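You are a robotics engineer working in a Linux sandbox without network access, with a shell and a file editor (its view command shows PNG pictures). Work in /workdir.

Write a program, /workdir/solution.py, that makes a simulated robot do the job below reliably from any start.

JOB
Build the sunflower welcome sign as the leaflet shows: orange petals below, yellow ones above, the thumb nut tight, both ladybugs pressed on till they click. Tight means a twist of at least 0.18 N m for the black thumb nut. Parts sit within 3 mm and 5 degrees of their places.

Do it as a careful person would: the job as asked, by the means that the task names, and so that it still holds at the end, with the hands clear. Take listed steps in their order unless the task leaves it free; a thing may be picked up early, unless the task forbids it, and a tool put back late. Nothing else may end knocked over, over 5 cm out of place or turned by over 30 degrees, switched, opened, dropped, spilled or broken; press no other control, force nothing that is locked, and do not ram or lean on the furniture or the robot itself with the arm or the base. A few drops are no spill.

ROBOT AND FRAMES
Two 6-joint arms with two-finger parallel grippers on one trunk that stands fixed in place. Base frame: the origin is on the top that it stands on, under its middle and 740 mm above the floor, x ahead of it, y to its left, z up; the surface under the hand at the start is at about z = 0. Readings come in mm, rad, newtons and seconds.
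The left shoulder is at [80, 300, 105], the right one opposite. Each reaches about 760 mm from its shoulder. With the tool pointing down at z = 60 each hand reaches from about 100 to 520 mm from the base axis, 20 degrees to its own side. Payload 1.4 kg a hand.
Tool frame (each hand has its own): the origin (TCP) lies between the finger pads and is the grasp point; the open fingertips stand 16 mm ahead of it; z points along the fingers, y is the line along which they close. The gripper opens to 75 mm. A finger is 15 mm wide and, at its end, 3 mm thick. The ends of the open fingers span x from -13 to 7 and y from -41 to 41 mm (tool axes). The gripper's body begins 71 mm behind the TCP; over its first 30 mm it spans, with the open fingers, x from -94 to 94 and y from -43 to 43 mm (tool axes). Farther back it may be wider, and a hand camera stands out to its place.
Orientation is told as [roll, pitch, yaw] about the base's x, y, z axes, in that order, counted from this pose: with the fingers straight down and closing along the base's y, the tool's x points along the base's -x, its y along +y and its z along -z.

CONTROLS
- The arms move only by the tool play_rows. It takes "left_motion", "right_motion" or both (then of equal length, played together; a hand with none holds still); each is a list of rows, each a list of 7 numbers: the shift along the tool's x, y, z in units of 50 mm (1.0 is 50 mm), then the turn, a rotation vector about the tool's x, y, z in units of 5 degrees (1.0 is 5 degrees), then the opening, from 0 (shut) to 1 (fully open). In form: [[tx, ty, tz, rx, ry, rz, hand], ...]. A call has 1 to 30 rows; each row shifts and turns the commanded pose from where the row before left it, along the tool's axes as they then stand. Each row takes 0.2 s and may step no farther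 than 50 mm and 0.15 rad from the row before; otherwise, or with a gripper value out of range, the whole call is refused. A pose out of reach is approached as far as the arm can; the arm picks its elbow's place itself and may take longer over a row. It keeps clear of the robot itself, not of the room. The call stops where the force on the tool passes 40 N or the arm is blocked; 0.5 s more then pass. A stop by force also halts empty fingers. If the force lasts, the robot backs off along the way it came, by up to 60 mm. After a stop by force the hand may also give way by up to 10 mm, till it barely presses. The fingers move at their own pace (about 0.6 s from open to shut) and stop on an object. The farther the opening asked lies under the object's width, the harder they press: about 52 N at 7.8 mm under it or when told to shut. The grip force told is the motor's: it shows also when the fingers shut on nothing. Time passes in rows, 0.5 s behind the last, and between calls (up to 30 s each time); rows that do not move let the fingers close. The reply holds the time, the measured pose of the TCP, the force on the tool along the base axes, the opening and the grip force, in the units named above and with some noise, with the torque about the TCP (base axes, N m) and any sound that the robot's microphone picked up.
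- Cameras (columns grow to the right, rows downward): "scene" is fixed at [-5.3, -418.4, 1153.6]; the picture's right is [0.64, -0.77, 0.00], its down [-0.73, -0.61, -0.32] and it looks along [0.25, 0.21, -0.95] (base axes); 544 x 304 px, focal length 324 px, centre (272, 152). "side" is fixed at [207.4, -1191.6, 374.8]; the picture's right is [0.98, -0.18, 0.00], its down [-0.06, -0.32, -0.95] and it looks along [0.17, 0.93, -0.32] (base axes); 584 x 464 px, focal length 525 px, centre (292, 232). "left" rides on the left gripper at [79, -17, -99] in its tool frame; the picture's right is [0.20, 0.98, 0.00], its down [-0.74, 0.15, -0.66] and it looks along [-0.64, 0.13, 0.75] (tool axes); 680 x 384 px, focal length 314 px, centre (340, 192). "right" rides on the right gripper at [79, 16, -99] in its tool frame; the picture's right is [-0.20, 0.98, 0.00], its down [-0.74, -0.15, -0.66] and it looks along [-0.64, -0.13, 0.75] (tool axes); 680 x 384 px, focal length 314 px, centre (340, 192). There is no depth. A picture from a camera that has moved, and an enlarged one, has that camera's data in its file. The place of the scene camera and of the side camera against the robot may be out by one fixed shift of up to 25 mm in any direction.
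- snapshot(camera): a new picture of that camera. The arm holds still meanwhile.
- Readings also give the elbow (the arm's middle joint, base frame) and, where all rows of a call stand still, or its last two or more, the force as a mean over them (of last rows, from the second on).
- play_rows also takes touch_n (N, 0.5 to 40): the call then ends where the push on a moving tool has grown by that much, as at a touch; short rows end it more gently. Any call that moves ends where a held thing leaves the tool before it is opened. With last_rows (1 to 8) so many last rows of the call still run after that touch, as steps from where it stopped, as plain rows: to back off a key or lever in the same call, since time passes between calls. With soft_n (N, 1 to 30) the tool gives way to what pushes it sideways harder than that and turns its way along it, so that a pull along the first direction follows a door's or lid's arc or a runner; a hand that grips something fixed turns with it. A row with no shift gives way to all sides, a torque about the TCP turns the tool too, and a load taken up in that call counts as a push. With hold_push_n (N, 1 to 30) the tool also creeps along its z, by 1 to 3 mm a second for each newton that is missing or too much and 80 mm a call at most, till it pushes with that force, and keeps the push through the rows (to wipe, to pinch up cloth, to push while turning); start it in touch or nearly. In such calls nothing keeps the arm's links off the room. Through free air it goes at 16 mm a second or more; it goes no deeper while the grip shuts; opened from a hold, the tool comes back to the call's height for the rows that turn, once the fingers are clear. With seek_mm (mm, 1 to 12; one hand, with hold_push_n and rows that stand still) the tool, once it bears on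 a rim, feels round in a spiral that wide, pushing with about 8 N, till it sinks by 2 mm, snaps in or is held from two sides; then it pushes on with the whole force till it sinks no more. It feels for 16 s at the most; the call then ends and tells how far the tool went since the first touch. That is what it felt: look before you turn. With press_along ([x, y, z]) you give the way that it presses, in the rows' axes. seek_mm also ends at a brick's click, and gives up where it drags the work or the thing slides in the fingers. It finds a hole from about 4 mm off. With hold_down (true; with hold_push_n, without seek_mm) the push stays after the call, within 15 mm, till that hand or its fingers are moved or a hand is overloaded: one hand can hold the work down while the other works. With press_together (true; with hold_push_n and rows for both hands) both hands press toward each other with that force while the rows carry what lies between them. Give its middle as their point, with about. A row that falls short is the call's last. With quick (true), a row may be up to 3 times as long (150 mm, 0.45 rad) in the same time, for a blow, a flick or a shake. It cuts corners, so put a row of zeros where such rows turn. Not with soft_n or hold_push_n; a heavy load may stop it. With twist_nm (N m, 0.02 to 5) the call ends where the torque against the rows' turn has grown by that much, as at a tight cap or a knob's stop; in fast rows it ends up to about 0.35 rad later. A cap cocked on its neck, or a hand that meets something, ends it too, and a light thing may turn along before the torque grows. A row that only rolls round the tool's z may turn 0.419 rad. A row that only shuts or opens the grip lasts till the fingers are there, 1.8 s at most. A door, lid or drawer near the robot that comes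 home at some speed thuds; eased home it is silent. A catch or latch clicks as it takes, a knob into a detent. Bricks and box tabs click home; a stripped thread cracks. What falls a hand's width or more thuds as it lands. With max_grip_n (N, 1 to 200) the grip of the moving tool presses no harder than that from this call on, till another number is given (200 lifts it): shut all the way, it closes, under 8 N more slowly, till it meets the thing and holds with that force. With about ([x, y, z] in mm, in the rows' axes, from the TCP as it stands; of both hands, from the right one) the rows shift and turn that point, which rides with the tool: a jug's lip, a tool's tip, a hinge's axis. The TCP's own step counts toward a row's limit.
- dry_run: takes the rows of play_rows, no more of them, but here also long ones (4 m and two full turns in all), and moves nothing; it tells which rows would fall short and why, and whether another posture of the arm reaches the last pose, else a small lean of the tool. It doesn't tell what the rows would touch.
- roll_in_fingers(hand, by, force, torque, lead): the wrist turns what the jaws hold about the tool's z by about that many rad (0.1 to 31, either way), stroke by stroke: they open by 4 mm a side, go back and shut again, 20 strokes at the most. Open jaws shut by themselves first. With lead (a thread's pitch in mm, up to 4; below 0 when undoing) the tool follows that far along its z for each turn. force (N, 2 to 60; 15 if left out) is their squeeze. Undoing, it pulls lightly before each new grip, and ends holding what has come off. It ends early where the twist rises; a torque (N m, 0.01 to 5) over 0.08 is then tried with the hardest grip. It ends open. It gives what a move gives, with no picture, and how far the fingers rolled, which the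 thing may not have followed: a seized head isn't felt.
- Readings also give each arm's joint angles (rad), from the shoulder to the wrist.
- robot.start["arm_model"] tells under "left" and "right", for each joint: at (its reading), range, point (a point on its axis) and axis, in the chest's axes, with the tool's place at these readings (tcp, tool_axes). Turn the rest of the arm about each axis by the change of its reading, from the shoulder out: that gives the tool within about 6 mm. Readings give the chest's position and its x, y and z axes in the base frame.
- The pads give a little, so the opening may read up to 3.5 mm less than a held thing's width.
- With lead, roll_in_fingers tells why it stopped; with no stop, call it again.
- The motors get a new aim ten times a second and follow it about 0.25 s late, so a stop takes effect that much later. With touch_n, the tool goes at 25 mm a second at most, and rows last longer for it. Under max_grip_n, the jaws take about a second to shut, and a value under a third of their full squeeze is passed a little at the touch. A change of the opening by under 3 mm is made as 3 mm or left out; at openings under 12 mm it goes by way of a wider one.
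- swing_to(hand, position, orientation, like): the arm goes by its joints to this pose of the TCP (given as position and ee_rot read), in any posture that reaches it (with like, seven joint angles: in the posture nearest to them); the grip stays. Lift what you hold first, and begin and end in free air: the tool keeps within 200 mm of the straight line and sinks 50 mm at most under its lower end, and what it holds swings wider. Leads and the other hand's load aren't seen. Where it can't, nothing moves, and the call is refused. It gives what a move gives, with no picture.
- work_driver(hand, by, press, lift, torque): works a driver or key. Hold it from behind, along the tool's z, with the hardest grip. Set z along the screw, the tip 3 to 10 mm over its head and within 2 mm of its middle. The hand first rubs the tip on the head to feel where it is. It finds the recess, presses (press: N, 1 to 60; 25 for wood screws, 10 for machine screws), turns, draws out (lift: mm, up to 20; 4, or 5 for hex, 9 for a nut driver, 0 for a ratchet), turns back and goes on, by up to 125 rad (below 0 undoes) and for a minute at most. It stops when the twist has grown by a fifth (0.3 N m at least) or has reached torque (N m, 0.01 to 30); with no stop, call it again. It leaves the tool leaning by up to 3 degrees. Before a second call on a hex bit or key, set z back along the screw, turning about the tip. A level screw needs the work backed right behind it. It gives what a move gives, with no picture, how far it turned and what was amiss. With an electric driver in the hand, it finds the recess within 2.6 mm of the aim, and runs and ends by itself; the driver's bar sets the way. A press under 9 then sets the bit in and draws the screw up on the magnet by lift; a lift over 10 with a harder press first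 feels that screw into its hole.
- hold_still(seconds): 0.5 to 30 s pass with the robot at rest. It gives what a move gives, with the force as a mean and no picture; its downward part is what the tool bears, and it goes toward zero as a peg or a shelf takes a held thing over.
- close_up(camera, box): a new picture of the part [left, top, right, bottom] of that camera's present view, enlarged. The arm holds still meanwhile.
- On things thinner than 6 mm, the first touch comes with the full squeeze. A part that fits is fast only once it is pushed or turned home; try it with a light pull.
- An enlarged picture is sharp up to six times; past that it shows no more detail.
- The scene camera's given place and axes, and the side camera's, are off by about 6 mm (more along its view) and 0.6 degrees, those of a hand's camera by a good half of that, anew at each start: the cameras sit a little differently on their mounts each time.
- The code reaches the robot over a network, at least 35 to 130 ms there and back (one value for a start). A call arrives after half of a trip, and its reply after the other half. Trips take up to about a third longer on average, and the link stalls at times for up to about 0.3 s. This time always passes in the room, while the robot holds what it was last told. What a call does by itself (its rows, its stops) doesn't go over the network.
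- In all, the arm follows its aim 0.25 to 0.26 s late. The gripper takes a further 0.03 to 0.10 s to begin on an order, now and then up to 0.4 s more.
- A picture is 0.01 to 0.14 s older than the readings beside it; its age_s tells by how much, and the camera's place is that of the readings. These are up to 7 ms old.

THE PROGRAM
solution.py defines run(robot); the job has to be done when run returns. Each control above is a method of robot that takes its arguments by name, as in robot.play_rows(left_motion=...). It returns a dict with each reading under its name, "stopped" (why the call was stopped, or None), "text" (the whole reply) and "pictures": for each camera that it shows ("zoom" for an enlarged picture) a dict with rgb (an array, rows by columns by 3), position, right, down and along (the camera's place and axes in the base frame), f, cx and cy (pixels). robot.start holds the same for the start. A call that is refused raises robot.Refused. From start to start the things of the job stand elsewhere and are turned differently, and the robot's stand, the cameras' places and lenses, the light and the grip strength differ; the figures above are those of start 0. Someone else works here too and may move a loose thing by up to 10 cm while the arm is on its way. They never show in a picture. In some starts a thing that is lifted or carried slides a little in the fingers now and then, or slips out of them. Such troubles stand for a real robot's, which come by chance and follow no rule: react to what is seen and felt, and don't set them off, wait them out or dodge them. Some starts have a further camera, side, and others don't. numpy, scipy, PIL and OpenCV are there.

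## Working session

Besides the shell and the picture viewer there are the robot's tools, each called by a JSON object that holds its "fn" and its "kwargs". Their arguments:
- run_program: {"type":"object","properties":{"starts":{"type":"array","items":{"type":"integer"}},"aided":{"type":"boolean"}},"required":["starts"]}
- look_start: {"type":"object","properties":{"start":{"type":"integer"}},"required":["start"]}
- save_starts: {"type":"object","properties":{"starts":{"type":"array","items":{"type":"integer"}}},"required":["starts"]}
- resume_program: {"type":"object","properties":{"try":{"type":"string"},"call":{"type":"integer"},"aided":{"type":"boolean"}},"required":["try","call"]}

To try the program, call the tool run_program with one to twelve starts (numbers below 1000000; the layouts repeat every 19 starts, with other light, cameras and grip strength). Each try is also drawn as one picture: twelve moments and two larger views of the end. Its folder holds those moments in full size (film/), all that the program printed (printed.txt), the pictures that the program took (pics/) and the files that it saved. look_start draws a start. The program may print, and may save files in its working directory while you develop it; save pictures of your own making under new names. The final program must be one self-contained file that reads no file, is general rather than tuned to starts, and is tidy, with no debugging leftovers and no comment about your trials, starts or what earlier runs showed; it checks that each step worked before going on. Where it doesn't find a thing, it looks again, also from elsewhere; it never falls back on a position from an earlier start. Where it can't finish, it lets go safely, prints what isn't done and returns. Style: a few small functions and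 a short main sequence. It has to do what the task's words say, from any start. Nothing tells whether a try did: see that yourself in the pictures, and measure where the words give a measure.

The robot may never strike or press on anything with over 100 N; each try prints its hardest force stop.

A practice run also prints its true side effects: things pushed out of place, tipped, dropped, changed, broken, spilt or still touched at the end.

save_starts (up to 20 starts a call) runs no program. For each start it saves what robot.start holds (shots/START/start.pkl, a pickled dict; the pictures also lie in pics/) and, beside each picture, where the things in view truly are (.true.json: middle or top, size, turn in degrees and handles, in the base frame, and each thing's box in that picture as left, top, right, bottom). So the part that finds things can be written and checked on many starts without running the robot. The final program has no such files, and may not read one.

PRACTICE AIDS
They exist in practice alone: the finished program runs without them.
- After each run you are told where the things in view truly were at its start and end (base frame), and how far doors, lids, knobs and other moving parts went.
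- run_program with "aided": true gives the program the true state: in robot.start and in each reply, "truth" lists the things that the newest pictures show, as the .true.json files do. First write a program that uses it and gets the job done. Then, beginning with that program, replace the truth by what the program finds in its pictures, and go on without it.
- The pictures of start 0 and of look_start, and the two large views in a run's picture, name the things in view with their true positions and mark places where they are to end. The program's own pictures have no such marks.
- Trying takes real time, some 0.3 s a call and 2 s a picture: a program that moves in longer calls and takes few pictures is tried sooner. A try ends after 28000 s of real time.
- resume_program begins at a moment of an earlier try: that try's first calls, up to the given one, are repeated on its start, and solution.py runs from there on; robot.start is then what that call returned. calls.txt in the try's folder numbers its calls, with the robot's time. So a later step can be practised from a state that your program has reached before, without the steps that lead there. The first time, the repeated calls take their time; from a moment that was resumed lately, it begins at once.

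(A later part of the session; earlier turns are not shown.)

```bash
cd /workdir; ls; ls src runs | head -80; wc -l src/*.py; cat mk.sh
```

```text
an1.py
an2.py
base0.py
base1.py
base2.py
bundle.py
dev.py
ds.py
ed.py
f001.jpg
f002.jpg
f003.jpg
f004.jpg
f005.jpg
f006.jpg
f007.jpg
f008.jpg
f009.jpg
f010.jpg
f011.jpg
f012.jpg
f013.jpg
f014.jpg
f015.jpg
f016.jpg
f017.jpg
f018.jpg
f019.jpg
f020.jpg
f021.jpg
f022.jpg
f023.jpg
f024.jpg
f025.jpg
f026.jpg
f027.jpg
f028.jpg
f029.jpg
f030.jpg
f031.jpg
f032.jpg
f033.jpg
f034.jpg
f035.jpg
fake.py
fitboard.py
fitfinger.py
fitparts.py
fitparts2.py
kin.py
ld.py
lg.sh
m1.py
m2.py
m3.py
m4.py
mk.sh
mont.py
p1.py
p2.py
pic.py
pics
rp.py
runs
shots
show.py
sits.py
sm.sh
solution.py
src
st.py
start0
t1.py
t10.py
t11.py
t12.py
t13.py
t14.py
t15.py
t16.py
t17.py
t18.py
t19.py
t2.py
t20.py
t21.py
t22.py
t23.py
t24.py
t25.py
t26.py
t27.py
t28.py
t29.py
t3.py
t30.py
t31.py
t32.py
t33.py
t34.py
t35.py
t36.py
t37.py
t38.py
t39.py
t4.py
t40.py
t41.py
t42.py
t43.py
t44.py
t45.py
t5.py
t6.py
t7.py
t8.py
t9.py
tmp
zoom.py
runs:
002_start1
003_start0
004_start0
005_start0
006_start0
007_start0
008_start0
009_start0
009_start5
010_start5
011_start5
012_start0
013_start0
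014_start0
015_start0
015_start1
015_start10
015_start11
015_start2
015_start3
015_start4
015_start5
015_start6
015_start7
015_start8
015_start9
016_start0
016_start3
016_start5
017_start0
017_start5
018_start0
018_start5
019_start5
020_start2
021_start1
021_start12
021_start3
021_start6
021_start7
021_start9
022_start12
022_start3
022_start6
022_start9
023_start9
024_start9
025_start12
025_start2
025_start3
025_start6
025_start7
025_start9
026_start0
027_start0
028_start0
028_start10
028_start12
028_start16
028_start18
028_start2
028_start3
028_start4
028_start5
028_start7
028_start8
028_start9
029_start0
029_start1
029_start10
029_start12
029_start13
029_start16
029_start18
029_start2
029_start3
029_start4
029_start5
029_start8
   241 src/a_shapes.py
   354 src/b_vision.py
   276 src/c_arm.py
   271 src/d_bench.py
   125 src/dbg.py
    16 src/e_full.py
   200 src/e_job.py
    19 src/e_test.py
    41 src/e_x1.py
    22 src/e_x2.py
    99 src/e_x3.py
     9 src/e_x4.py
    59 src/e_x5.py
    30 src/e_x6.py
   284 src/f_do.py
    30 src/g_run.py
     1 src/keys.py
  2077 total
#!/bin/bash
cd /workdir
for f in a_shapes b_vision c_arm d_bench e_job f_do g_run; do cat src/$f.py; echo; echo; done > solution.py
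cat "$@" >> solution.py
python -c "import ast;ast.parse(open('solution.py').read())"
```

```bash
cd /workdir; cat src/a_shapes.py src/b_vision.py
```

```text
"""Builds the sunflower welcome sign.

Lengths are in mm, angles in rad; a pose is a 4x4 matrix, in the base frame unless said otherwise.
The things are found by colour and then measured by laying their outlines on the edges in a hand
camera's picture. A held part and its place are measured in the same picture, so the errors of the
arm's readings drop out.
"""
from collections import namedtuple
from contextlib import suppress
from functools import partial

import cv2
import numpy as np
from numpy import pi
from numpy.linalg import inv, norm
from scipy.linalg import block_diag
from scipy.ndimage import gaussian_filter, gaussian_filter1d, map_coordinates
from scipy.spatial import ConvexHull
from scipy.spatial.transform import Rotation


class Setback(Exception):
    """A step went wrong and has to be tried afresh."""


# ---------------------------------------------------------------- poses (single or stacked)

def pose(x=0, y=0, z=0, rx=0, ry=0, rz=0):
    """The pose with this origin and this rotation vector."""
    v = np.stack(np.broadcast_arrays(x, y, z, rx, ry, rz), -1).astype(float)
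    T = np.zeros(v.shape[:-1] + (4, 4))
    turns = Rotation.from_rotvec(v[..., 3:].reshape(-1, 3))
    T[..., :3, :3] = turns.as_matrix().reshape(T[..., :3, :3].shape)
    T[..., :3, 3], T[..., 3, 3] = v[..., :3], 1
    return T


def frame(origin, axes):
    """The pose with this origin and these x, y and z axes."""
    return pose(*origin, *Rotation.from_matrix(np.transpose(axes)).as_rotvec())


def twist(T):
    """The origin and the rotation vector of a pose."""
    turns = Rotation.from_matrix(T[..., :3, :3].reshape(-1, 3, 3)).as_rotvec()
    return np.concatenate([T[..., :3, 3], turns.reshape(T[..., :3, 3].shape)], -1)


def carry(T, points):
    """Points given in the frame T, in the frame that T is given in."""
    return points @ T[..., :3, :3].swapaxes(-1, -2) + T[..., None, :3, 3]


def apart(A, B):
    """The distance and the angle between two poses."""
    step = twist(inv(A) @ B)
    return norm(step[..., :3], axis=-1), norm(step[..., 3:], axis=-1)


def grid(*axes):
    """All combinations of the values, one flat array for each list of values."""
    return [values.ravel() for values in np.meshgrid(*axes, indexing='ij')]


# ---------------------------------------------------------------- shapes

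class Solid:
    """A convex piece of a thing. Its edges are kept as samples of four vectors each:
    the point, the step to the next sample and the normals of the two faces."""

    def __init__(self, colour, corners):
        self.colour, self.corners = colour, np.array(corners, float)
        hull = ConvexHull(self.corners)
        self.planes = np.unique(hull.equations.round(4), axis=0)
        self.centre = self.corners.mean(0)
        self.radius = norm(self.corners - self.centre, axis=1).max()
        face, side = grid(np.arange(hull.nsimplex), range(3))
        faces = hull.equations[[face, hull.neighbors[face, side]], :3]
        a, b = (self.corners[hull.simplices[face, (side + k) % 3]] for k in (1, 2))
        length = norm(b - a, axis=1)
        crease = (face < hull.neighbors[face, side]) & (norm(faces[0] - faces[1], axis=1) > 1e-3)
        count = np.ceil(length / 2).astype(int) * crease * bool(colour)
        edge = np.repeat(np.arange(len(face)), count)
        along = (np.arange(len(edge)) - (count.cumsum() - count)[edge] + 0.5) / count[edge]
        step = (b - a)[edge] / count[edge, None]
        self.edges = np.stack([a[edge] + (b - a)[edge] * along[:, None], step, *faces[:, edge]], 1)


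def box(colour, x, y, z, at=pose()):
    return Solid(colour, carry(at, np.column_stack(grid(x, y, z))))


def lathe(colour, profile, sides=12, at=pose()):
    """A turned piece; the profile lists (radius, height)."""
    angles = np.arange(sides) * 2 * pi / sides
    corners = [(r * np.cos(a), r * np.sin(a), z) for r, z in profile for a in angles]
    return Solid(colour, carry(at, np.array(corners)))


def blade(colour, length, width):
    """A petal or a leaf, its tip towards +x."""
    stations = np.array([0, .06, .12, .2, .3, .4, .5, .6, .7, .8, .9, 1]) - 0.5
    shares = np.array([.324, .497, .641, .799, .936, 1, .989, .904, .753, .551, .311, .053])
    return Solid(colour, [(s * (length - 2 * bevel), sign * (w - bevel), z)
                          for bevel, z in ((0.9, 0), (0, 0.9), (0, 10.7), (0.3, 11))
                          for s, w in zip(stations, shares * width / 2) for sign in (1, -1)])


def peg(at):
    return lathe('wood', [(3, 0), (3, 8.2), (2.3, 9.5)], at=at)


def fingers(width):
    """Both fingers in the tool's frame; a section is (z, far x, inner y, outer y)."""
    sections = [(15.6, -4, -0.2, 2.8), (-10.7, -28.2, 0.7, 7.4), (-35, -50.6, 2.4, 17.6)]
    return [Solid('black', [(x, sign * (width / 2 + y), z) for z, far, inner, outer in pair
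                            for x, y in ((7, inner), (7, outer), (far, inner), (far, inner + 2))])
            for sign in (1, -1) for pair in (sections[:2], sections[1:])]


def gripper_body(width):
    """What lies behind the fingers, in the tool's frame."""
    roots = [box(None, (-98, 8), (sign * width / 2, sign * (width / 2 + 33)), (-70, -33))
             for sign in (1, -1)]
    return roots + [box(None, (-94, 12), (-45, 45), (-85, -60))]


SIXTHS = pose(rz=np.arange(6) * pi / 3)
FLOWER = pose(x=-56)
POST = FLOWER @ pose(rz=pi / 6)
TALL_PEGS = [pose(109.86, sign * 69.73, rz=sign * pi / 10) for sign in (1, -1)]

# turns: the headings in which a kind looks different. grip: its width between the fingers, and
# x and z of the fingertips on it. entry: how far it goes down over its pegs.
Kind = namedtuple('Kind', 'name colour solids turns grip entry', defaults=(None, None, None))
ALL_ROUND = np.arange(72) * pi / 36

BOARD = Kind('board', 'blue', [
    Solid('blue', [(sx * (166 + r * np.cos(a)), sy * (103.5 + r * np.sin(a)), z)
                   for r, z in ((12.8, 0), (14, 1.2), (14, 14.8), (12.8, 16))
                   for a in np.linspace(0, pi / 2, 7) for sx in (1, -1) for sy in (1, -1)]),
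    lathe('wood', [(9.3, 16), (9.3, 64.5), (8.5, 66)], 6, POST),
    lathe(None, [(3, 66), (3, 78)], at=POST),
    *[peg(FLOWER @ sixth @ pose(r, 0, 16)) for sixth in SIXTHS for r in (34, 51)],
    *[piece for at in TALL_PEGS for piece in (
        peg(at @ pose(-28, 0, 16)), lathe('wood', [(4.55, 16), (4.55, 27)], at=at),
        lathe('wood', [(3.1, 27), (3.1, 34), (2.1, 35.6)], at=at))]], ALL_ROUND[:36])
ORANGE = Kind('orange petal', 'orange', [blade('orange', 91.55, 44.9)], ALL_ROUND, (45, -5, 2), 9.5)
YELLOW = Kind('yellow petal', 'yellow', [blade('yellow', 81.95, 45.1)], ALL_ROUND, (45, -4.5, 2), 9.5)
LEAF = Kind('leaf', 'green', [blade('green', 87.7, 46.7)], ALL_ROUND, (46.5, -5, 2), 19.6)
STAR = Kind('star plate', 'wood', [
    lathe('wood', [(30.6, 0), (30.6, 6)], 32), lathe(None, [(17.6, 6), (17.6, 17)], 24),
    *[box('wood', (20, 69.8), (-6.8, 6.8), (0, 6), sixth) for sixth in SIXTHS],
    *[peg(sixth @ pose(r, 0, 6)) for sixth in SIXTHS for r in (34, 51)]],
    ALL_ROUND[:12], (35, 0, 8), 51)
DISC = Kind('seed disc', 'brown', [
    lathe('brown', [(55.5, 0), (56, 0.5), (56, 9.5), (54.5, 11)], 48),
    lathe(None, [(24, 11), (24, 22)], 24)], [0], (48, 0, 13), 34)
NUT = Kind('thumb nut', 'jet', [
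    lathe('jet', [(14.6, 0), (16, 1.4), (16, 12.6), (14.6, 14)], 24)], [0], (32, 0, 3), 5.5)
BUG = Kind('ladybug', 'red', [lathe('red', [(10.8, 0)] + [(11.55, 0.8)] + [
    (11.55 * np.cos(a), 9.2 + 8.9 * np.sin(a)) for a in np.linspace(0, 1.45, 6)], 24)],
    [0], (23, 0, 2), 8.1)
BLADES, SMALL = (ORANGE, YELLOW, LEAF), (NUT, BUG)
PARTS = (DISC, STAR, ORANGE, YELLOW, LEAF, BUG, NUT)
# The leaflet's frame lies under the middle of its lower edge, x pointing to its back.
SHEET = pose(ry=0.58)
LEAFLET = Kind('leaflet', None, [
    Solid(None, [(x, y, z) for x, z in ((0, 0), (170, 260), (200, 0)) for y in (-215, 215)]),
    box(None, (190, 300), (-900, 900), (0, 600))], None)
TRUNK = Kind('trunk', None, [
    lathe(None, [(56, 0), (53, 135)]), lathe(None, [(35, 100), (35, 500)], at=pose(ry=-0.3)),
    *[piece for y in (300, -300) for piece in (
        box(None, (22, 98), (y - 102, y + 102), (0, 6)), lathe(None, [(50, 0), (50, 110)], at=pose(60, y)))]],
    None)
PARKED_ARM = Kind('parked arm', None, [lathe(None, [(68, 0), (68, 140), (50, 330)])], None)
CLUTTER = Kind('whatever may lie on the table', None, [box(None, (-100, 900), (-1000, 700), (0, 22))], None)


class Thing:
    def __init__(self, kind, T):
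        self.kind, self.T = kind, T
        self.support = 0    # the share of its outline that was found in the last picture
        self.edges = 0      # the length of that outline in pixels
        self.riders = []    # the parts that sit on it
        self.goal = T       # where it was last to be put
        self.tries = 0      # how often that was tried in the present grip
        self.clicked = False


def symmetries(kind):
    """The turns that leave the look of a kind unchanged."""
    return pose(rz=ALL_ROUND[::len(kind.turns)])


def footprint(kind):
    """Points all over the underside of a part."""
    corners = np.vstack([solid.corners for solid in kind.solids]) * [1, 1, 0]
    points = np.vstack([corners * share for share in (1, 0.75, 0.5, 0.25, 0)])
    return points[np.unique(points // 9, axis=0, return_index=True)[1]]


def nearby(things, distance, colour=None):
    """The faces of each solid of the things, with the rays or points that come close to it.
    distance(centre) tells how far each ray or point lies from that centre."""
    for thing in things:
        for solid in thing.kind.solids:
            if colour in (None, solid.colour):
                close = np.flatnonzero(distance(carry(thing.T, solid.centre[None])[0]) < solid.radius)
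                if len(close):
                    yield solid.planes @ inv(thing.T), close


def hidden(points, eye, things, colour=None):
    """Whether each point is hidden from the eye by the things, or by their pieces of one colour."""
    rays = (eye - points) / norm(eye - points, axis=1)[:, None]
    result = np.zeros(len(points), bool)

    def distance(centre):
        return np.sqrt(np.abs((eye - centre) @ (eye - centre) - (rays @ (eye - centre)) ** 2))

    for planes, close in nearby(things, distance, colour):
        height = points[close] @ planes[:, :3].T + planes[:, 3] + 0.25
        climb = (eye - points[close]) @ planes[:, :3].T + 1e-9
        enter = np.where(climb < 0, -height / climb, 0).max(1)
        result[close] |= enter < np.where(climb > 0, -height / climb, 1).min(1)
    return result


def clearance(points, things, enough):
    """How far each point lies from the things, as far as that is under enough."""
    flat, enough = points.reshape(-1, 3), np.broadcast_to(enough, points.shape[:-1]).ravel()
    result, square = enough.astype(float), (flat ** 2).sum(1)

    def distance(centre):
        return np.sqrt(np.abs(square - flat @ (2 * centre) + centre @ centre)) - enough

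    for planes, close in nearby(things, distance):
        gap = (flat[close] @ planes[:, :3].T + planes[:, 3]).max(1)
        result[close] = np.minimum(result[close], gap)
    return result.reshape(points.shape[:-1])
# ---------------------------------------------------------------- pictures

FLAT = (12, 12, 0.1, 0.002, 0.002, 0.25)     # the spread of a part's pose: on the table,
ROUGH = (12, 12, 2.5, 0.002, 0.002, 0.25)    # the same while the camera's height is in doubt,
ANYHOW = (8, 8, 8, 0.2, 0.2, 0.25)           # and wherever it may have fallen
CELL = 2                                     # mm in one cell of the table's map
CORNER = np.array([-80, -980])               # x and y of its first cell
CELLS = np.dstack([*(CORNER[:, None, None] + CELL * np.indices((450, 800))), np.zeros((450, 800))])
# Shares of red, green and blue, how far gloss may pale them, the range of brightness, and the
# colours that this one is easily taken for.
COLOURS = {'blue': ((.34, .54, 1), .15, (.13, 2), ['grey']),
           'green': ((.39, 1, .28), .15, (.11, 2), ['grey']),
           'red': ((1, .17, .15), .15, (.16, 2), ['orange']),
           'orange': ((1, .45, .07), .28, (.3, 2), ['yellow', 'wood', 'red']),
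           'yellow': ((1, .81, .08), .3, (.28, 2), ['orange', 'wood']),
           'wood': ((1, .79, .52), 0, (.25, 2), ['grey', 'yellow', 'orange']),
           'brown': ((1, .56, .37), 0, (.08, .36), ['grey']),
           'black': ((1, .95, .9), 0, (.01, .17), ['grey']),
           'jet': ((1, .95, .9), 0, (.01, .17), ['grey']),
           'grey': ((1, 1, .99), 0, (.3, 2), ['black'])}


def table_colour(rgb):
    """The colour cast of a picture, taken from its pale pixels."""
    pixels = rgb[::4, ::4].reshape(-1, 3).astype(float)
    low, high = pixels.min(1), pixels.max(1)
    pale = pixels[(low > high / 2) & (high > 75) & (high < 245)]
    return np.median(pale / pale[:, 1:2], 0)


def unlikeness(rgb, cast):
    """For each colour, how far each pixel is from it."""
    shares = cv2.GaussianBlur(rgb, (0, 0), 0.6) / np.float32(255 * cast) + 0.04
    light, result = shares.max(2), {}
    shares /= light[..., None]
    for name, (shade, gloss, brightness, _) in COLOURS.items():
        result[name], to_white = np.abs(np.log(light / light.clip(*brightness))) / 2, 1 - np.float32(shade)
        for row in range(0, len(rgb), 100):
            off = shares[row:row + 100] - np.float32(shade)
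            off -= (off @ to_white / (to_white @ to_white)).clip(0, gloss)[..., None] * to_white
            result[name][row:row + 100] += norm(off, axis=2)
    return result


def sharp_scene(robot, zoom=3):
    """The scene camera's picture, put together from enlarged parts."""
    whole = robot.start['pictures']['scene']
    size = np.array(whole['rgb'].shape[1::-1])
    sharp = dict(whole, **{key: zoom * whole[key] for key in ('f', 'cx', 'cy')})
    sharp['rgb'] = cv2.resize(whole['rgb'], None, fx=zoom, fy=zoom)
    for corner in np.column_stack(grid(range(zoom), range(zoom))):
        box = np.clip([size * corner // zoom - 2, size * (corner + 1) // zoom + 2], 0, size)
        part = robot.close_up(camera='scene', box=box.ravel().tolist())['pictures']['zoom']
        scale = sharp['f'] / part['f']
        shift = [sharp[key] - 0.5 - scale * (part[key] - 0.5) for key in ('cx', 'cy')]
        cv2.warpAffine(part['rgb'], np.c_[scale * np.eye(2), shift], (zoom * size).tolist(), sharp['rgb'],
                       borderMode=cv2.BORDER_TRANSPARENT)
    return sharp


def nominal_camera(picture):
    return frame(picture['position'], [picture['right'], picture['down'], picture['along']])


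class View:
    """A picture, with the pose of its camera and the things that block its sight."""

    def __init__(self, picture, camera, cast):
        self.rgb, self.T = picture['rgb'].astype(np.float32), camera
        self.linear = (self.rgb / 255) ** 2.2       # blurred edges keep their place only in linear light
        self.f, self.middle = picture['f'], np.array([picture['cx'], picture['cy']]) - 0.5
< truncated lines 313-314 >
...nlikeness(self.rgb, cast), []

    def project(self, points):
        local = carry(inv(self.T), points)
        return self.f * local[..., :2] / np.maximum(local[..., 2:], 1) + self.middle

    def mask(self, colour):
        rivals = np.min([self.unlike[rival] for rival in COLOURS[colour][3]], 0)
        return np.uint8(self.unlike[colour] < rivals.clip(0, 0.33))

    def shows(self, pixels):
        return ((pixels > 3) & (pixels < self.size - 4)).all(-1)

    def sample(self, image, pixels):
        pixels = np.clip(pixels, -1, self.size).astype(np.float32)
        return cv2.remap(image, pixels, None, cv2.INTER_LINEAR, borderMode=cv2.BORDER_REPLICATE)

    def open_cells(self, known):
        """The cells of the table's map that the picture shows, and not at a grazing angle."""
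        eye = self.T[:3, 3]
        cells = CELLS[::2, ::2].reshape(-1, 3)
        shown = self.shows(self.project(cells)) & (norm(cells - eye, axis=1) < 200 + 1.7 * eye[2])
        shown[shown] = ~hidden(cells[shown], eye, self.blockers + known)
        shown = cv2.erode(shown.reshape(225, 400).astype(np.uint8), np.ones((3, 3)))
        return shown.repeat(2, 0).repeat(2, 1) > 0

    def shadow(self, kind, T):
        """For each solid, the outline of the cells that it hides."""
        eye = self.T[:3, 3]
        for solid in kind.solids:
            if solid.colour == kind.colour:
                rays = carry(T, solid.corners) - eye
                cells = (eye[:2] - rays[:, :2] * eye[2] / rays[:, 2:] - CORNER) / CELL
                yield cv2.convexHull(np.int32(cells[:, ::-1] * 16))[:, 0]


def paint(outlines):
    """Outlines (in sixteenths of a cell) as a small mask, and the cell of its corner."""
    outlines = list(outlines)
    corner = np.vstack(outlines).min(0) // 16
    mask = np.zeros((np.vstack(outlines).max(0) // 16 - corner + 2)[::-1], np.float32)
    for outline in outlines:
        cv2.fillConvexPoly(mask, outline - 16 * corner, 1, shift=4)
    return mask, corner[::-1]


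def window(image, corner, size):
    """A piece of the table's map, with zeros beyond its border."""
    shift = np.float32([[1, 0, -corner[1]], [0, 1, -corner[0]]])
    return cv2.warpAffine(image, shift, tuple(int(n) for n in size[::-1]), flags=cv2.INTER_NEAREST)


def best_match(view, kind, votes, cell, height):
    """The pose near this cell at which the kind covers the most votes, and their share."""
    eye = view.T[:3, 3]
    top = max(solid.centre[2] for solid in kind.solids if solid.colour == kind.colour) + height
    place = eye[:2] + (CORNER + CELL * cell - eye[:2]) * (1 - top / eye[2])
    reach, best = int(kind.solids[0].radius * 0.7 / CELL) + 2, (0, None)
    for turn in kind.turns:
        mask, corner = paint(view.shadow(kind, pose(*place, height, rz=turn)))
        area = window(votes, corner - reach, np.array(mask.shape) + 2 * reach)
        _, share, _, at = cv2.minMaxLoc(cv2.matchTemplate(area, mask, cv2.TM_CCORR) / mask.sum())
        if share > best[0]:
            shift = (np.array(at[::-1]) - reach) * CELL * (1 - top / eye[2])
            best = share, pose(*(place + shift), height, rz=turn)
    return best


def find(view, kind, shown, height=0, least=0.4):
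    """The things of a kind that lie flat in the shown cells, roughly; their cells are struck off."""
    own = view.sample(view.mask(kind.colour), view.project(CELLS))
    own = cv2.morphologyEx(own, cv2.MORPH_CLOSE, np.ones((4, 4))) * shown
    count, _, stats, middles = cv2.connectedComponentsWithStats(own)
    found, smallest = [], least * kind.solids[0].radius ** 2 / CELL ** 2
    for blob in 1 + np.argsort(-stats[1:, cv2.CC_STAT_AREA])[:16]:
        for _ in range(3 if stats[blob, cv2.CC_STAT_AREA] > smallest else 0):
            votes = np.float32(2.0 * own - 1) * shown
            share, T = best_match(view, kind, votes, middles[blob, ::-1], height)
            if share < least:
                break
            found.append(Thing(kind, T))
            found[-1].support = share
            for outline in view.shadow(kind, T):
                cv2.fillConvexPoly(shown.view(np.uint8), outline, 0, shift=4)
    return found


def share_shown(thing, shown):
    """The share of a part's footprint that lies in the shown cells."""
    cells = (carry(thing.T, footprint(thing.kind))[:, :2] - CORNER) // CELL
    return shown[tuple(np.clip(cells, 0, np.array(shown.shape) - 1).astype(int).T)].mean()


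def both_ways(kind, poses):
    """The poses and, for a blade, the same with its tip to the other side."""
    return [T @ turn for turn in [pose(), pose(x=-10, rz=pi)][:1 + (kind in BLADES)] for T in poses]


def best_fit(views, kind, poses, known, spread, reaches):
    """Fits a thing of the kind from each of the poses; gives the one that the pictures bear out best."""
    trials = [Thing(kind, T) for T in poses]
    for trial in trials:
        fit(views, [trial], known, [slack_of(trial, spread)], reaches)
    return max(trials, key=lambda trial: trial.support * trial.edges ** 0.2)


def find_parts(view, shown, known, expected):
    """All parts in the shown cells: those that stand out by colour, and those expected there."""
    left, eye = shown.copy(), view.T[:3, 3]
    found = [thing for kind in PARTS for thing in find(view, kind, left)]
    found += [Thing(thing.kind, thing.T) for thing in expected if share_shown(thing, shown) > 0.5
              and not any(t.kind is thing.kind and apart(thing.T, t.T)[0] < 25 for t in found)]
    for thing in found:
        reach = np.clip(8 * view.f / apart(view.T, thing.T)[0], 5, 16)
        T = best_fit([view], thing.kind, both_ways(thing.kind, [thing.T]), known, ROUGH, (reach, 5, 2)).T
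        thing.T = pose(*(eye + (T[:3, 3] - eye) * eye[2] / (eye[2] - T[2, 3])), rz=twist(T)[5])
    return found


def colour_votes(view, colour, known, points):
    """For each point 1 where the picture shows the colour and no known thing explains that,
    -1 where it shows another colour, and else 0."""
    eye, pixels = view.T[:3, 3], view.project(points)
    column, row = np.clip(pixels.round(), 0, view.size - 1).astype(int).T
    explained = hidden(eye + 3 * (points - eye), eye, known, colour)
    in_sight = view.shows(pixels) & ~hidden(points, eye, view.blockers + known)
    return in_sight * np.where(view.mask(colour)[row, column], ~explained, -1)


def find_stray(views, part, known, dice):
    """The best guess for a part that lies anyhow within a hand's width of its last known pose."""
    size, low = (66, 66, 26), np.r_[part.T[:2, 3] - 130, 0]
    points = low + 4 * np.indices(size).reshape(3, -1).T
    votes = sum(colour_votes(view, part.kind.colour, known, points) for view in views).reshape(size).astype(float)
    top = part.kind.solids[0].corners[:, 2].max()
    body = np.vstack([footprint(part.kind) + [0, 0, share * top] for share in (-0.3, 0.2)])
    centre, guesses = points[gaussian_filter(votes, 2).argmax()], []
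    for toppled, lean in ((0, 0), (0, 0.15), (0, 0.45), (pi / 2, 0.1)):
        poses = pose(*centre, rz=ALL_ROUND) @ pose(rx=toppled)
        for scatter in (1, 0.6, 0.3, 0.15):
            steps = dice.normal(0, scatter, (2000, 6)) * [12, 12, 8, lean, lean, 0.3]
            poses = poses[dice.integers(len(poses), size=2000)] @ pose(*steps.T)
            score = map_coordinates(votes, ((carry(poses, body) - low) / 4).T, order=1).mean(0)
            poses = poses[np.argsort(-score * (poses[:, 2, 2] > -0.2))[:40]]
        guesses.append(poses[0] @ pose(z=-top / 2))
    guesses = [part.T, part.goal] + both_ways(part.kind, guesses)
    return best_fit(views, part.kind, guesses, known, ANYHOW, (14, 8, 4, 2))


def find_leaflet(view):
    """The pose at which the leaflet's lower rim is brightest against its surroundings, or None."""
    along, up = np.linspace(-205, 205, 15), np.linspace(15, 130, 7)
    light = np.log(view.rgb.min(2) + 20)
    x, y = grid(np.arange(420, 800, 5), np.arange(-550, 250, 7))

    def rim(poses, inset):
        points = [(0, y, inset) for y in along] + [(0, s * (215 - inset), z) for s in (1, -1) for z in up]
        pixels = view.project(carry(poses @ SHEET, np.array(points)))
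        pixels = np.clip(pixels.round().astype(int), 0, view.size - 1)
        return light[pixels[..., 1], pixels[..., 0]]

    least, best = 0.15, None
    for turn in np.arange(-0.3, 0.31, 0.03):
        poses = pose(x, y, rz=turn)
        contrast = np.clip(rim(poses, 7) - rim(poses, -7), -0.3, 0.3).mean(1)
        if contrast.max() > least:
            least, best = contrast.max(), poses[contrast.argmax()]
    return best


class Slack:
    """A freedom to move about a centre that some things share, and how far it is likely used."""

    def __init__(self, centre, spread, things):
        self.centre, self.things, self.used = centre, things, np.zeros(6)
        self.covariance = np.diag(np.square(spread))

    def move(self, step):
        self.used += step
        motion = self.centre @ pose(*step) @ inv(self.centre)
        for thing in self.things:
            thing.T = motion @ thing.T


def slack_of(thing, spread, riders=()):
    """A thing's own slack; a round thing does not show its turn."""
    return Slack(thing.T, (*spread[:5], spread[5] if len(thing.kind.turns) > 1 else 1e-5), [thing, *riders])


def outline(view, thing, scene):
    """The thing's outline as far as it shows against other colours: for each sample the point in
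    the thing's frame, the pixel, the outward normal there, the length in pixels and the colour."""
    solids, eye = thing.kind.solids, view.T[:3, 3]
    edges = np.concatenate([solid.edges for solid in solids])
    colours = np.concatenate([np.full(len(solid.edges), solid.colour) for solid in solids])
    sight = (inv(thing.T) @ view.T)[:3, 3] - edges[:, 0]
    keep = (edges[:, 2:] @ sight[..., None]).prod((1, 2)) < 0
    keep[keep] = view.shows(view.project(carry(thing.T, edges[keep, 0])))
    keep[keep] = ~hidden(carry(thing.T, edges[keep, 0]), eye, scene)
    point, step, left, right = edges[keep].swapaxes(0, 1)
    pixel, ahead, out = view.project(carry(thing.T, np.array(
        [point, point + step / 10, point + (left + right) / 10])))
    normal = (ahead - pixel)[:, ::-1] * [10, -10]
    length = norm(normal, axis=1) + 1e-9
    normal *= (np.sign((normal * (out - pixel)).sum(1)) / length)[:, None]
    beside = np.c_[(pixel + 2.5 * normal - view.middle) / view.f, np.ones(len(pixel))]
    colours, shows = colours[keep], np.ones(len(pixel), bool)
    for colour in set(colours):
        shows[colours == colour] = ~hidden(carry(view.T, 2000 * beside[colours == colour]), eye, scene, colour)
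    return point[shows], pixel[shows], normal[shows], length[shows], colours[shows]


def edge_offsets(view, pixel, normal, colours, reach):
    """How far out along each normal the colour ends, in pixels; nan where it does not."""
    steps = np.arange(-reach - 3, reach + 3.1, 0.5)
    lines = pixel[:, None] + normal[:, None] * steps[:, None]
    slope, seen = (norm(gaussian_filter1d(view.sample(image, lines), 1.5, axis=1, order=1), axis=2)
                   for image in (view.linear, view.rgb))
    unlike = np.zeros(slope.shape)
    for colour in set(colours):
        unlike[colours == colour] = view.sample(view.unlike[colour], lines[colours == colour])
    inside = np.roll(unlike, 4, 1)
    change = np.roll(unlike, -4, 1) - inside
    dark = (colours == 'jet') | (colours == 'red')      # only a sharp step tells these from their shadows
    if dark.any():
        light = np.log(view.sample(view.rgb, lines[dark]) + 30)
        sharp, soft = (gaussian_filter1d(light, width, axis=1, order=1) for width in (1.5, 4))
        slope[dark] = norm(sharp, axis=2)
        change[dark] = 3.5 * (slope[dark] - norm(soft, axis=2)) * ((change[dark] > 0.08) | (sharp.sum(2) > 0))
        inside[dark] = np.minimum(inside[dark], np.roll(view.sample(view.unlike['jet'], lines[dark]), 4, 1))
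    peak = (slope >= np.roll(slope, 1, 1)) & (slope >= np.roll(slope, -1, 1)) & (np.abs(steps) <= reach)
    score = peak * (seen > 1.2) * (change - 0.08).clip(0, 0.4) * (0.6 - inside).clip(0, 0.3)
    score *= np.sqrt(seen) / (1 + (steps / reach) ** 2)
    rows, best = np.arange(len(pixel)), np.clip(score.argmax(1), 1, len(steps) - 2)
    a, b, c = (slope[rows, best + k] for k in (-1, 0, 1))
    offset = steps[best] + 0.25 * (a - c) / (a - 2 * b + c - 1e-9)
    return np.where(score[rows, best] > 0, offset, np.nan)


def fit(views, things, known, slacks, reaches, shared=0):
    """Uses the slacks to lay the things' outlines on the pictures' edges, which are sought within
    each of the reaches (pixels) in turn. shared adds to the covariance of the first two slacks.
    Gives the covariance that is left."""
    covariance = block_diag(*[slack.covariance for slack in slacks])
    covariance[:12, :12] += shared
    for reach in reaches:
        matches = []
        for thing in things:
            thing.edges = met = 0
            for view in views:
                point, pixel, normal, length, colours = outline(view, thing, things + known + view.blockers)
                if len(point):
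                    offset = edge_offsets(view, pixel, normal, colours, reach)
                    ok, target = ~np.isnan(offset), (pixel * normal).sum(1) + offset
                    matches.append((view, thing, point[ok], normal[ok], target[ok], length[ok]))
                    close = np.abs(offset) < np.where(colours == 'jet', 1.7, 1.2)       # the nut is knurled
                    thing.edges, met = thing.edges + length.sum(), met + length[close].sum()
            thing.support = met / max(thing.edges, 1)
        for tolerance in (reach / 2, reach / 3, reach / 4):
            left = adjust(matches, slacks, inv(covariance), tolerance)
    return left


def adjust(matches, slacks, stiffness, tolerance):
    """One robust least-squares step of the slacks; gives their covariance."""
    A, b = stiffness, stiffness @ np.concatenate([slack.used for slack in slacks])
    for view, thing, point, normal, target, length in matches:
        points = carry(thing.T, point)
        miss, *moved = (view.project(points + 0.01 * np.eye(4, 3, -1)[:, None]) * normal).sum(2) - target
        slope = (np.array(moved) - miss).T / 0.01
        J = np.zeros((len(miss), len(slacks), 6))
        for k, slack in enumerate(slacks):
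            sense = (thing in slack.things) - (view in slack.things)
            if sense:
                lever, local = carry(inv(slack.centre), points), slope @ slack.centre[:3, :3]
                J[:, k] = sense * np.hstack([local, np.cross(lever, local)])
        J = J.reshape(len(miss), len(b))
        weight = np.minimum(length, 4) / (2 + 2 * tolerance ** 2) / (1 + (miss / tolerance) ** 2) ** 2
        A, b = A + J.T @ (J * weight[:, None]), b + J.T @ (miss * weight)
    for slack, step in zip(slacks, -np.linalg.solve(A, b).reshape(-1, 6)):
        slack.move(step)
    return inv(A)
```

```bash
cd /workdir; cat src/c_arm.py
```

```text
# ---------------------------------------------------------------- the arms

DOWN = pose(ry=pi)                                          # the tool, fingers down
ROW = np.array([50] * 3 + [pi / 36] * 3)                    # the units of a row
FRICTION = np.array([10, 22, -20, 17, 17, -16]) / 1000      # how far each joint may stick
STIFFNESS = np.array([80, 80, 80, 10, 10, 10]) * 1000       # of each joint, in N mm per rad
FADE = np.linspace(1.4, 0.6, 8)                             # a shake that dies away
BACK = pose(z=-45)                                          # from a grasp to where the hand looks at it


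class Arm:
    """One arm. Postures are joint readings; calibration turns them into true poses."""

    def __init__(self, robot, side):
        self.robot, self.side = robot, side
        model = {key: np.array(value) for key, value in robot.start['arm_model'][side].items()}
        chest = frame(robot.start['chest position'], robot.start['chest axes'])
        self.moving = np.ptp(model['range'], axis=1) > 0.1
        self.rest, self.limits = model['at'][self.moving], model['range'][self.moving].T
        self.pivots = carry(chest, model['point'][self.moving])
        axes = model['axis'][self.moving] @ chest[:3, :3].T
        self.axes = axes / norm(axes, axis=1)[:, None]
        upper, fore = np.diff(self.pivots[1:4], axis=0)
        self.limits[0, 2] = self.rest[2] - np.arccos(upper @ fore / norm(upper) / norm(fore)) + 0.28   # never straight
        self.screws = np.zeros((6, 4, 4))
        self.screws[:, :3, :3] = np.cross(np.eye(3), self.axes[:, None])
        self.screws[:, :3, 3] = np.cross(self.pivots, self.axes)
        self.home = chest @ frame(model['tcp'], model['tool_axes'])
        self.base = pose(*self.pivots[0, :2])
        self.neighbour = Thing(PARKED_ARM, pose(*self.pivots[0, :2] * [1, -1]))
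        self.bias = np.zeros(14)        # what the joints' readings lack, the tool's shift and turn, the base's lean
        self.error = pose()             # what else the last picture showed amiss
        self.sag = np.zeros(6)          # the readings less the command, at rest
        self.refused = []               # postures in which it would meet the robot
        self.opening, self.held, self.grip = 75, None, None     # grip: the held part in the tool's frame
        self.calibrated = False
        self.read(robot.start)
        picture = robot.start['pictures'][side]
        self.mount = inv(self.flange(self.q)) @ nominal_camera(picture)
        self.cast = table_colour(picture['rgb'])
        self.sight = View(picture, self.mount, self.cast)       # the camera in the tool's frame
        self.lookouts = self.high_postures()
        self.fresh = np.ones(len(self.lookouts))
        self.anchor()

    def links(self, q):
        turns = (q - self.rest)[..., None, None]
        joints = np.eye(4) + np.sin(turns) * self.screws + (1 - np.cos(turns)) * (self.screws @ self.screws)
        for k in range(1, 6):
            joints[..., k, :, :] = joints[..., k - 1, :, :] @ joints[..., k, :, :]
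        return joints

    def flange(self, q):
        """The tool's pose as the robot reads it."""
        return self.links(q)[..., 5, :, :] @ self.home

    def stance(self, bias):
        """How the whole arm truly stands against its readings."""
        return self.error @ self.base @ pose(0, 0, 0, *bias[..., 12:].T) @ inv(self.base)

    def tool(self, q, change=0):
        """The tool's true pose."""
        bias = self.bias + change
        return self.stance(bias) @ self.flange(q + bias[..., :6]) @ pose(*bias[..., 6:12].T)

    def radius(self, T):
        """How far a pose lies from the arm's upright axis."""
        return norm(T[..., :2, 3] - self.base[:2, 3], axis=-1)

    def bearing(self, T):
        return np.arctan2(T[..., 1, 3] - self.base[1, 3], T[..., 0, 3] - self.base[0, 3])

    def joints_for(self, T, seed):
        """The joint angles that bring the flange nearest to T, and whether they get it there."""
        q = seed + np.zeros(T.shape[:-2] + (6,))
        for _ in range(20):
            links = self.links(q)
            now, turned = links[..., 5, :, :] @ self.home, links[..., :3, :3]
            axes = (turned @ self.axes[..., None])[..., 0]
            levers = now[..., None, :3, 3] - (turned @ self.pivots[..., None])[..., 0] - links[..., :3, 3]
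            J = np.concatenate([np.cross(axes, levers), 200 * axes], -1)
            swing = np.cross(now[..., :3, :3], T[..., :3, :3], axis=-2).sum(-1)
            miss = np.concatenate([(T - now)[..., :3, 3], 100 * swing], -1)
            if (np.abs(miss) < 0.01).all():
                break
            step = np.linalg.solve(J @ J.swapaxes(-1, -2) + 50 * np.eye(6), J @ miss[..., None])[..., 0]
            step /= np.maximum(1, 2 * np.abs(step).max(-1, keepdims=True))
            q = np.clip(q + step, self.limits[0] - 0.1, self.limits[1] + 0.1)
        return q, (norm(miss, axis=-1) < 0.5) & (np.abs((T - now)[..., :3, :3]).max((-1, -2)) < 0.1)

    def solve(self, T, seed=None, margin=0.07):
        """The posture that puts the tool at T, and whether there is one."""
        if seed is None:
            seed = self.rest + self.bearing(T)[..., None] * np.eye(6)[0] * self.axes[0, 2]
        q, ok = self.joints_for(inv(self.stance(self.bias)) @ T @ inv(pose(*self.bias[6:12])), seed + self.bias[:6])
        q = q - self.bias[:6]
        return q, ok & ((q > self.limits[0] + margin) & (q < self.limits[1] - margin)).all(-1)

    def high_postures(self):
        """Many postures from which the camera overlooks some of the table."""
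        low, high = (-2.2, 210, 70, -0.5, -0.25, -1.8), (2.2, 520, 170, 0.3, 0.25, 1.8)
        bearing, radius, z, pitch, lean, roll = np.random.default_rng(0).uniform(low, high, (3000, 6)).T
        tools = self.base @ pose(rz=bearing) @ pose(radius, 0, z, lean, pitch) @ pose(rz=roll) @ DOWN
        q, ok = self.solve(tools, margin=0.12)
        return q[ok & ((self.tool(q) @ self.mount)[:, 2, 3] > 170)]

    def parked(self, bearing):
        """The posture in which the arm is drawn in and swung out to its own side by the bearing."""
        return self.solve(self.base @ pose(rz=np.sign(self.base[1, 3]) * bearing) @ pose(270, 0, 135) @ DOWN)[0]

    def sees(self, q, points):
        """Whether the camera would have each point in near and open sight from each posture."""
        local = carry(inv(self.tool(q)), points)
        pixels = self.sight.project(local)
        clear = (pixels[..., 1] < 150) | (np.abs(pixels[..., 0] - 340) > 265)
        between = (np.abs(local[..., 1] - self.mount[1, 3]) < 0.16 * (local[..., 2] + 99)) & (pixels[..., 1] < 300)
        return self.sight.shows(pixels) & (clear | between) & (norm(local, axis=-1) < 400)

    def read(self, reply):
        turn = Rotation.from_euler('xyz', reply[self.side + '_ee_rot']).as_rotvec()
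        seed = np.array(reply[self.side + '_joint angles'])[self.moving]
        self.width, self.reply = reply[self.side + '_width'], reply
        self.follow(pose(*reply[self.side + '_position'], *turn) @ DOWN, seed)
        if self.held and any(sound in reply['text'].partition('heard:')[2] for sound in ('snap', 'click')):
            self.held.clicked = True

    def follow(self, flange, seed):
        self.q = self.joints_for(flange, seed)[0]
        if self.held:
            self.held.T = self.tool(self.q) @ self.grip

    def anchor(self):
        """Commands the posture that the arm is in, so that later rows start from a known pose."""
        self.command = np.clip(self.q, self.limits[0] + 0.02, self.limits[1] - 0.02)
        T = self.flange(self.command)
        turn = Rotation.from_matrix((T @ DOWN)[:3, :3]).as_euler('xyz')
        with suppress(self.robot.Refused):
            self.read(self.robot.swing_to(hand=self.side, position=T[:3, 3].tolist(), orientation=turn.tolist(),
                                          like=self.reply[self.side + '_joint angles']))

    def rows(self, path):
        poses = self.flange(np.vstack([self.command, path]))
        steps = twist(inv(poses[:-1]) @ poses[1:]) / ROW
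        return {self.side + '_motion': [[*row, self.opening / 75] for row in steps.tolist()]}

    def allowed(self, path):
        """Whether the robot would follow the path without meeting itself."""
        sparse = path[np.unique(np.linspace(0, len(path) - 1, 12).round().astype(int))]
        return 'short' not in self.robot.dry_run(**self.rows(sparse))['text']

    def play(self, path, **limits):
        """Follows the postures; tells whether a rising torque ended that early."""
        for first in range(0, len(path), 30):
            self.read(self.robot.play_rows(**self.rows(path[first:first + 30]), **limits))
            self.command, reason = path[first:first + 30][-1], self.reply['stopped']
            if 'out of reach' in self.reply['text']:
                self.refused.append(self.command)
                reason = reason or 'the arm fell short'
            if reason:
                self.anchor()
                if 'torque' in reason:
                    return True
                raise Setback(reason)
        return False

    def line(self, stops, fineness=1):
        """Postures from stop to stop, so many to a row, with a pause at each stop."""
        path = []
        for start, end in zip(stops, stops[1:]):
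            probes = self.flange(np.linspace(start, end, 11))
            shift, turn = apart(probes[:-1], probes[1:])
            rows = int(10 * fineness * max(shift.max() / 35, turn.max() / 0.12)) + 1
            path += [*np.linspace(start, end, rows + 1)[1:], end] if shift.any() else []
        return np.array(path or stops[-1:])

    def straight(self, T, stride):
        """Postures along the straight way of the tool to T, a stride apart."""
        start = self.tool(self.command + self.sag)
        shift, turn = apart(start, T)
        steps = np.linspace(0, twist(inv(start) @ T), int(max(shift / stride, turn / 0.03)) + 2)[1:]
        path, ok = self.solve(start @ pose(*steps.T), self.q, margin=0.03)
        if not ok.all():
            raise Setback('the way is out of reach')
        return path

    def shake_along(self, path, fade):
        """Follows the postures with a shake that keeps the joints from sticking, and lets that die away."""
        strength = np.r_[np.full(len(path) - 1, 1.1), fade]
        path = np.vstack([path[:-1], path[[-1] * len(fade)]])
        load = max(1, self.radius(self.tool(path[-1])) / 370)
        shake = FRICTION * [1, load, load, 1, 1, 1] * (strength * (-1) ** np.arange(len(path))[::-1])[:, None]
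        self.play(np.vstack([np.repeat(path + shake, 2, 0), path[-1:]]) - self.sag)

    def glide(self, T, stride=6, fade=FADE):
        """Moves the tool straight to T."""
        self.shake_along(self.straight(T, stride), fade)

    def settle(self, T, within=np.inf, fade=FADE):
        """Glides to T in free air, again if it ends too far off, and notes how far the joints sag there."""
        for _ in range(3):
            self.glide(T, fade=fade)
            self.sag = np.clip(0.4 * self.sag + 0.6 * (self.q - self.command), -0.025, 0.025)
            if apart(T, self.tool(self.q))[0] < within:
                return

    def lift(self, height=25):
        """Draws the tool straight up or, where it does not reach there, back along its axis."""
        tool = self.tool(self.q)
        for T in (pose(z=height) @ tool, pose(z=height / 2) @ tool @ pose(z=-height), tool @ BACK):
            if self.solve(T, self.q, margin=0.04)[1]:
                return self.glide(T, 12, FADE[-2:])

    def press(self, force):
        """Bends the joints so that the held part bears straight down with the force, and eases off again."""
        heights = (self.tool(self.q + 1e-4 * np.eye(7, 6, -1)) @ self.grip)[:, 2, 3]
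        bend = force * (heights[0] - heights[1:]) / 1e-4 / STIFFNESS
        self.play(self.command + np.outer(np.interp(range(18), [0, 8, 14, 17], [0, 1, 1, 0]), bend))

    def drive(self, path, **limits):
        """Follows the postures without a shake, each joint commanded ahead by its friction."""
        ahead = 0.9 * np.abs(FRICTION) * np.clip(np.gradient(path, axis=0) / 0.002, -1, 1)
        return self.play((path + ahead - self.sag)[1:], **limits)

    def set_opening(self, opening, **limits):
        if min(opening, 75) != self.opening:
            self.opening = min(opening, 75)
            self.play(np.array([self.command] * 3), **limits)

    def view(self):
        picture = self.robot.snapshot(camera=self.side)['pictures'][self.side]
        self.error = pose()
        self.follow(nominal_camera(picture) @ inv(self.mount), self.q)
        return View(picture, self.tool(self.q) @ self.sight.T, self.cast)

    def gripper(self):
        return Thing(Kind('gripper', 'black', fingers(self.width) + gripper_body(self.width)), self.tool(self.q))

    def body(self):
        """The whole arm, generously, as something that blocks the sight."""
        joints = carry(self.links(self.q + self.bias[:6]), self.pivots[:, None])
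        cube = np.column_stack(grid(*[(-48, 48)] * 3))
        centres, radii = self.spheres(self.q, self.width)
        hand = centres[:, None] + cube * (radii[:, None, None] + 15) / 55
        pieces = [joints[1:3] + cube, joints[2:4] + cube, np.vstack([joints[3:] + cube, hand])]
        return Thing(Kind('arm', None, [Solid(None, piece.reshape(-1, 3)) for piece in pieces], None), pose())

    def find_fingers(self):
        """Measures where the camera sits against the open fingers; tells whether they were seen well."""
        view, gripper = self.view(), self.gripper()
        fit([view], [gripper], [], [Slack(gripper.T, (4, 4, 4, 0.004, 0.004, 0.004), [gripper])], (18, 9, 4, 2, 2))
        if gripper.support > 0.7:
            self.sight.T = inv(gripper.T) @ view.T
        return gripper.support > 0.7

    def spheres(self, q, opening, load=True):
        """Centres and radii of spheres that cover the hand, its camera, the wrist and the load."""
        z, across, face, side = grid([15.6, 12, 8, 3, -3, -11, -22, -35], np.linspace(0, 1, 5), (0, 1), (1, -1))
        far, thick = (np.interp(z, [-35, -10.7, 15.6], row) for row in ([-51, -28, -4], [18, 7.4, 2.8]))
        tips = np.c_[7 + (far - 7) * across, side * (opening / 2 + face * thick * (1 - 0.7 * across)), z, 0 * z]
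        x, y = grid([-88, -60, -30, 0], np.array([-1, -0.5, 0, 0.5, 1]) * (opening / 2 + 22))
        body = np.c_[x, y, np.where(np.abs(y) > opening / 2, -54, -76), np.full(len(x), 18)]
        balls = np.vstack([tips, body, (88, self.mount[1, 3], -112, 27), (40, 8, -116, 18), (-44, 0, -120, 40)])
        if load and self.held:
            underside = carry(self.grip, footprint(self.held.kind))
            balls = np.vstack([balls, np.c_[underside, np.zeros(len(underside))]])
        wrist = carry(self.links(q + self.bias[:6])[..., 4, :, :] @ self.home, np.array([[-112, 0, -163]]))
        return np.concatenate([carry(self.tool(q), balls[:, :3]), wrist], -2), np.r_[balls[:, 3], 52]

    def room(self, q, opening, things, load=True):
        """How far the hand stays from the table and the things in these postures, up to 30 mm."""
        rooms = []
        for some in np.array_split(q.reshape(-1, 6), q.size // 1500 + 1):
            centres, radii = self.spheres(some, opening, load)
            gaps = clearance(centres, things + [self.neighbour], radii + 30)
            rooms.append((np.minimum(gaps, centres[..., 2]) - radii).min(-1))
        return np.concatenate(rooms).reshape(q.shape[:-1])
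```

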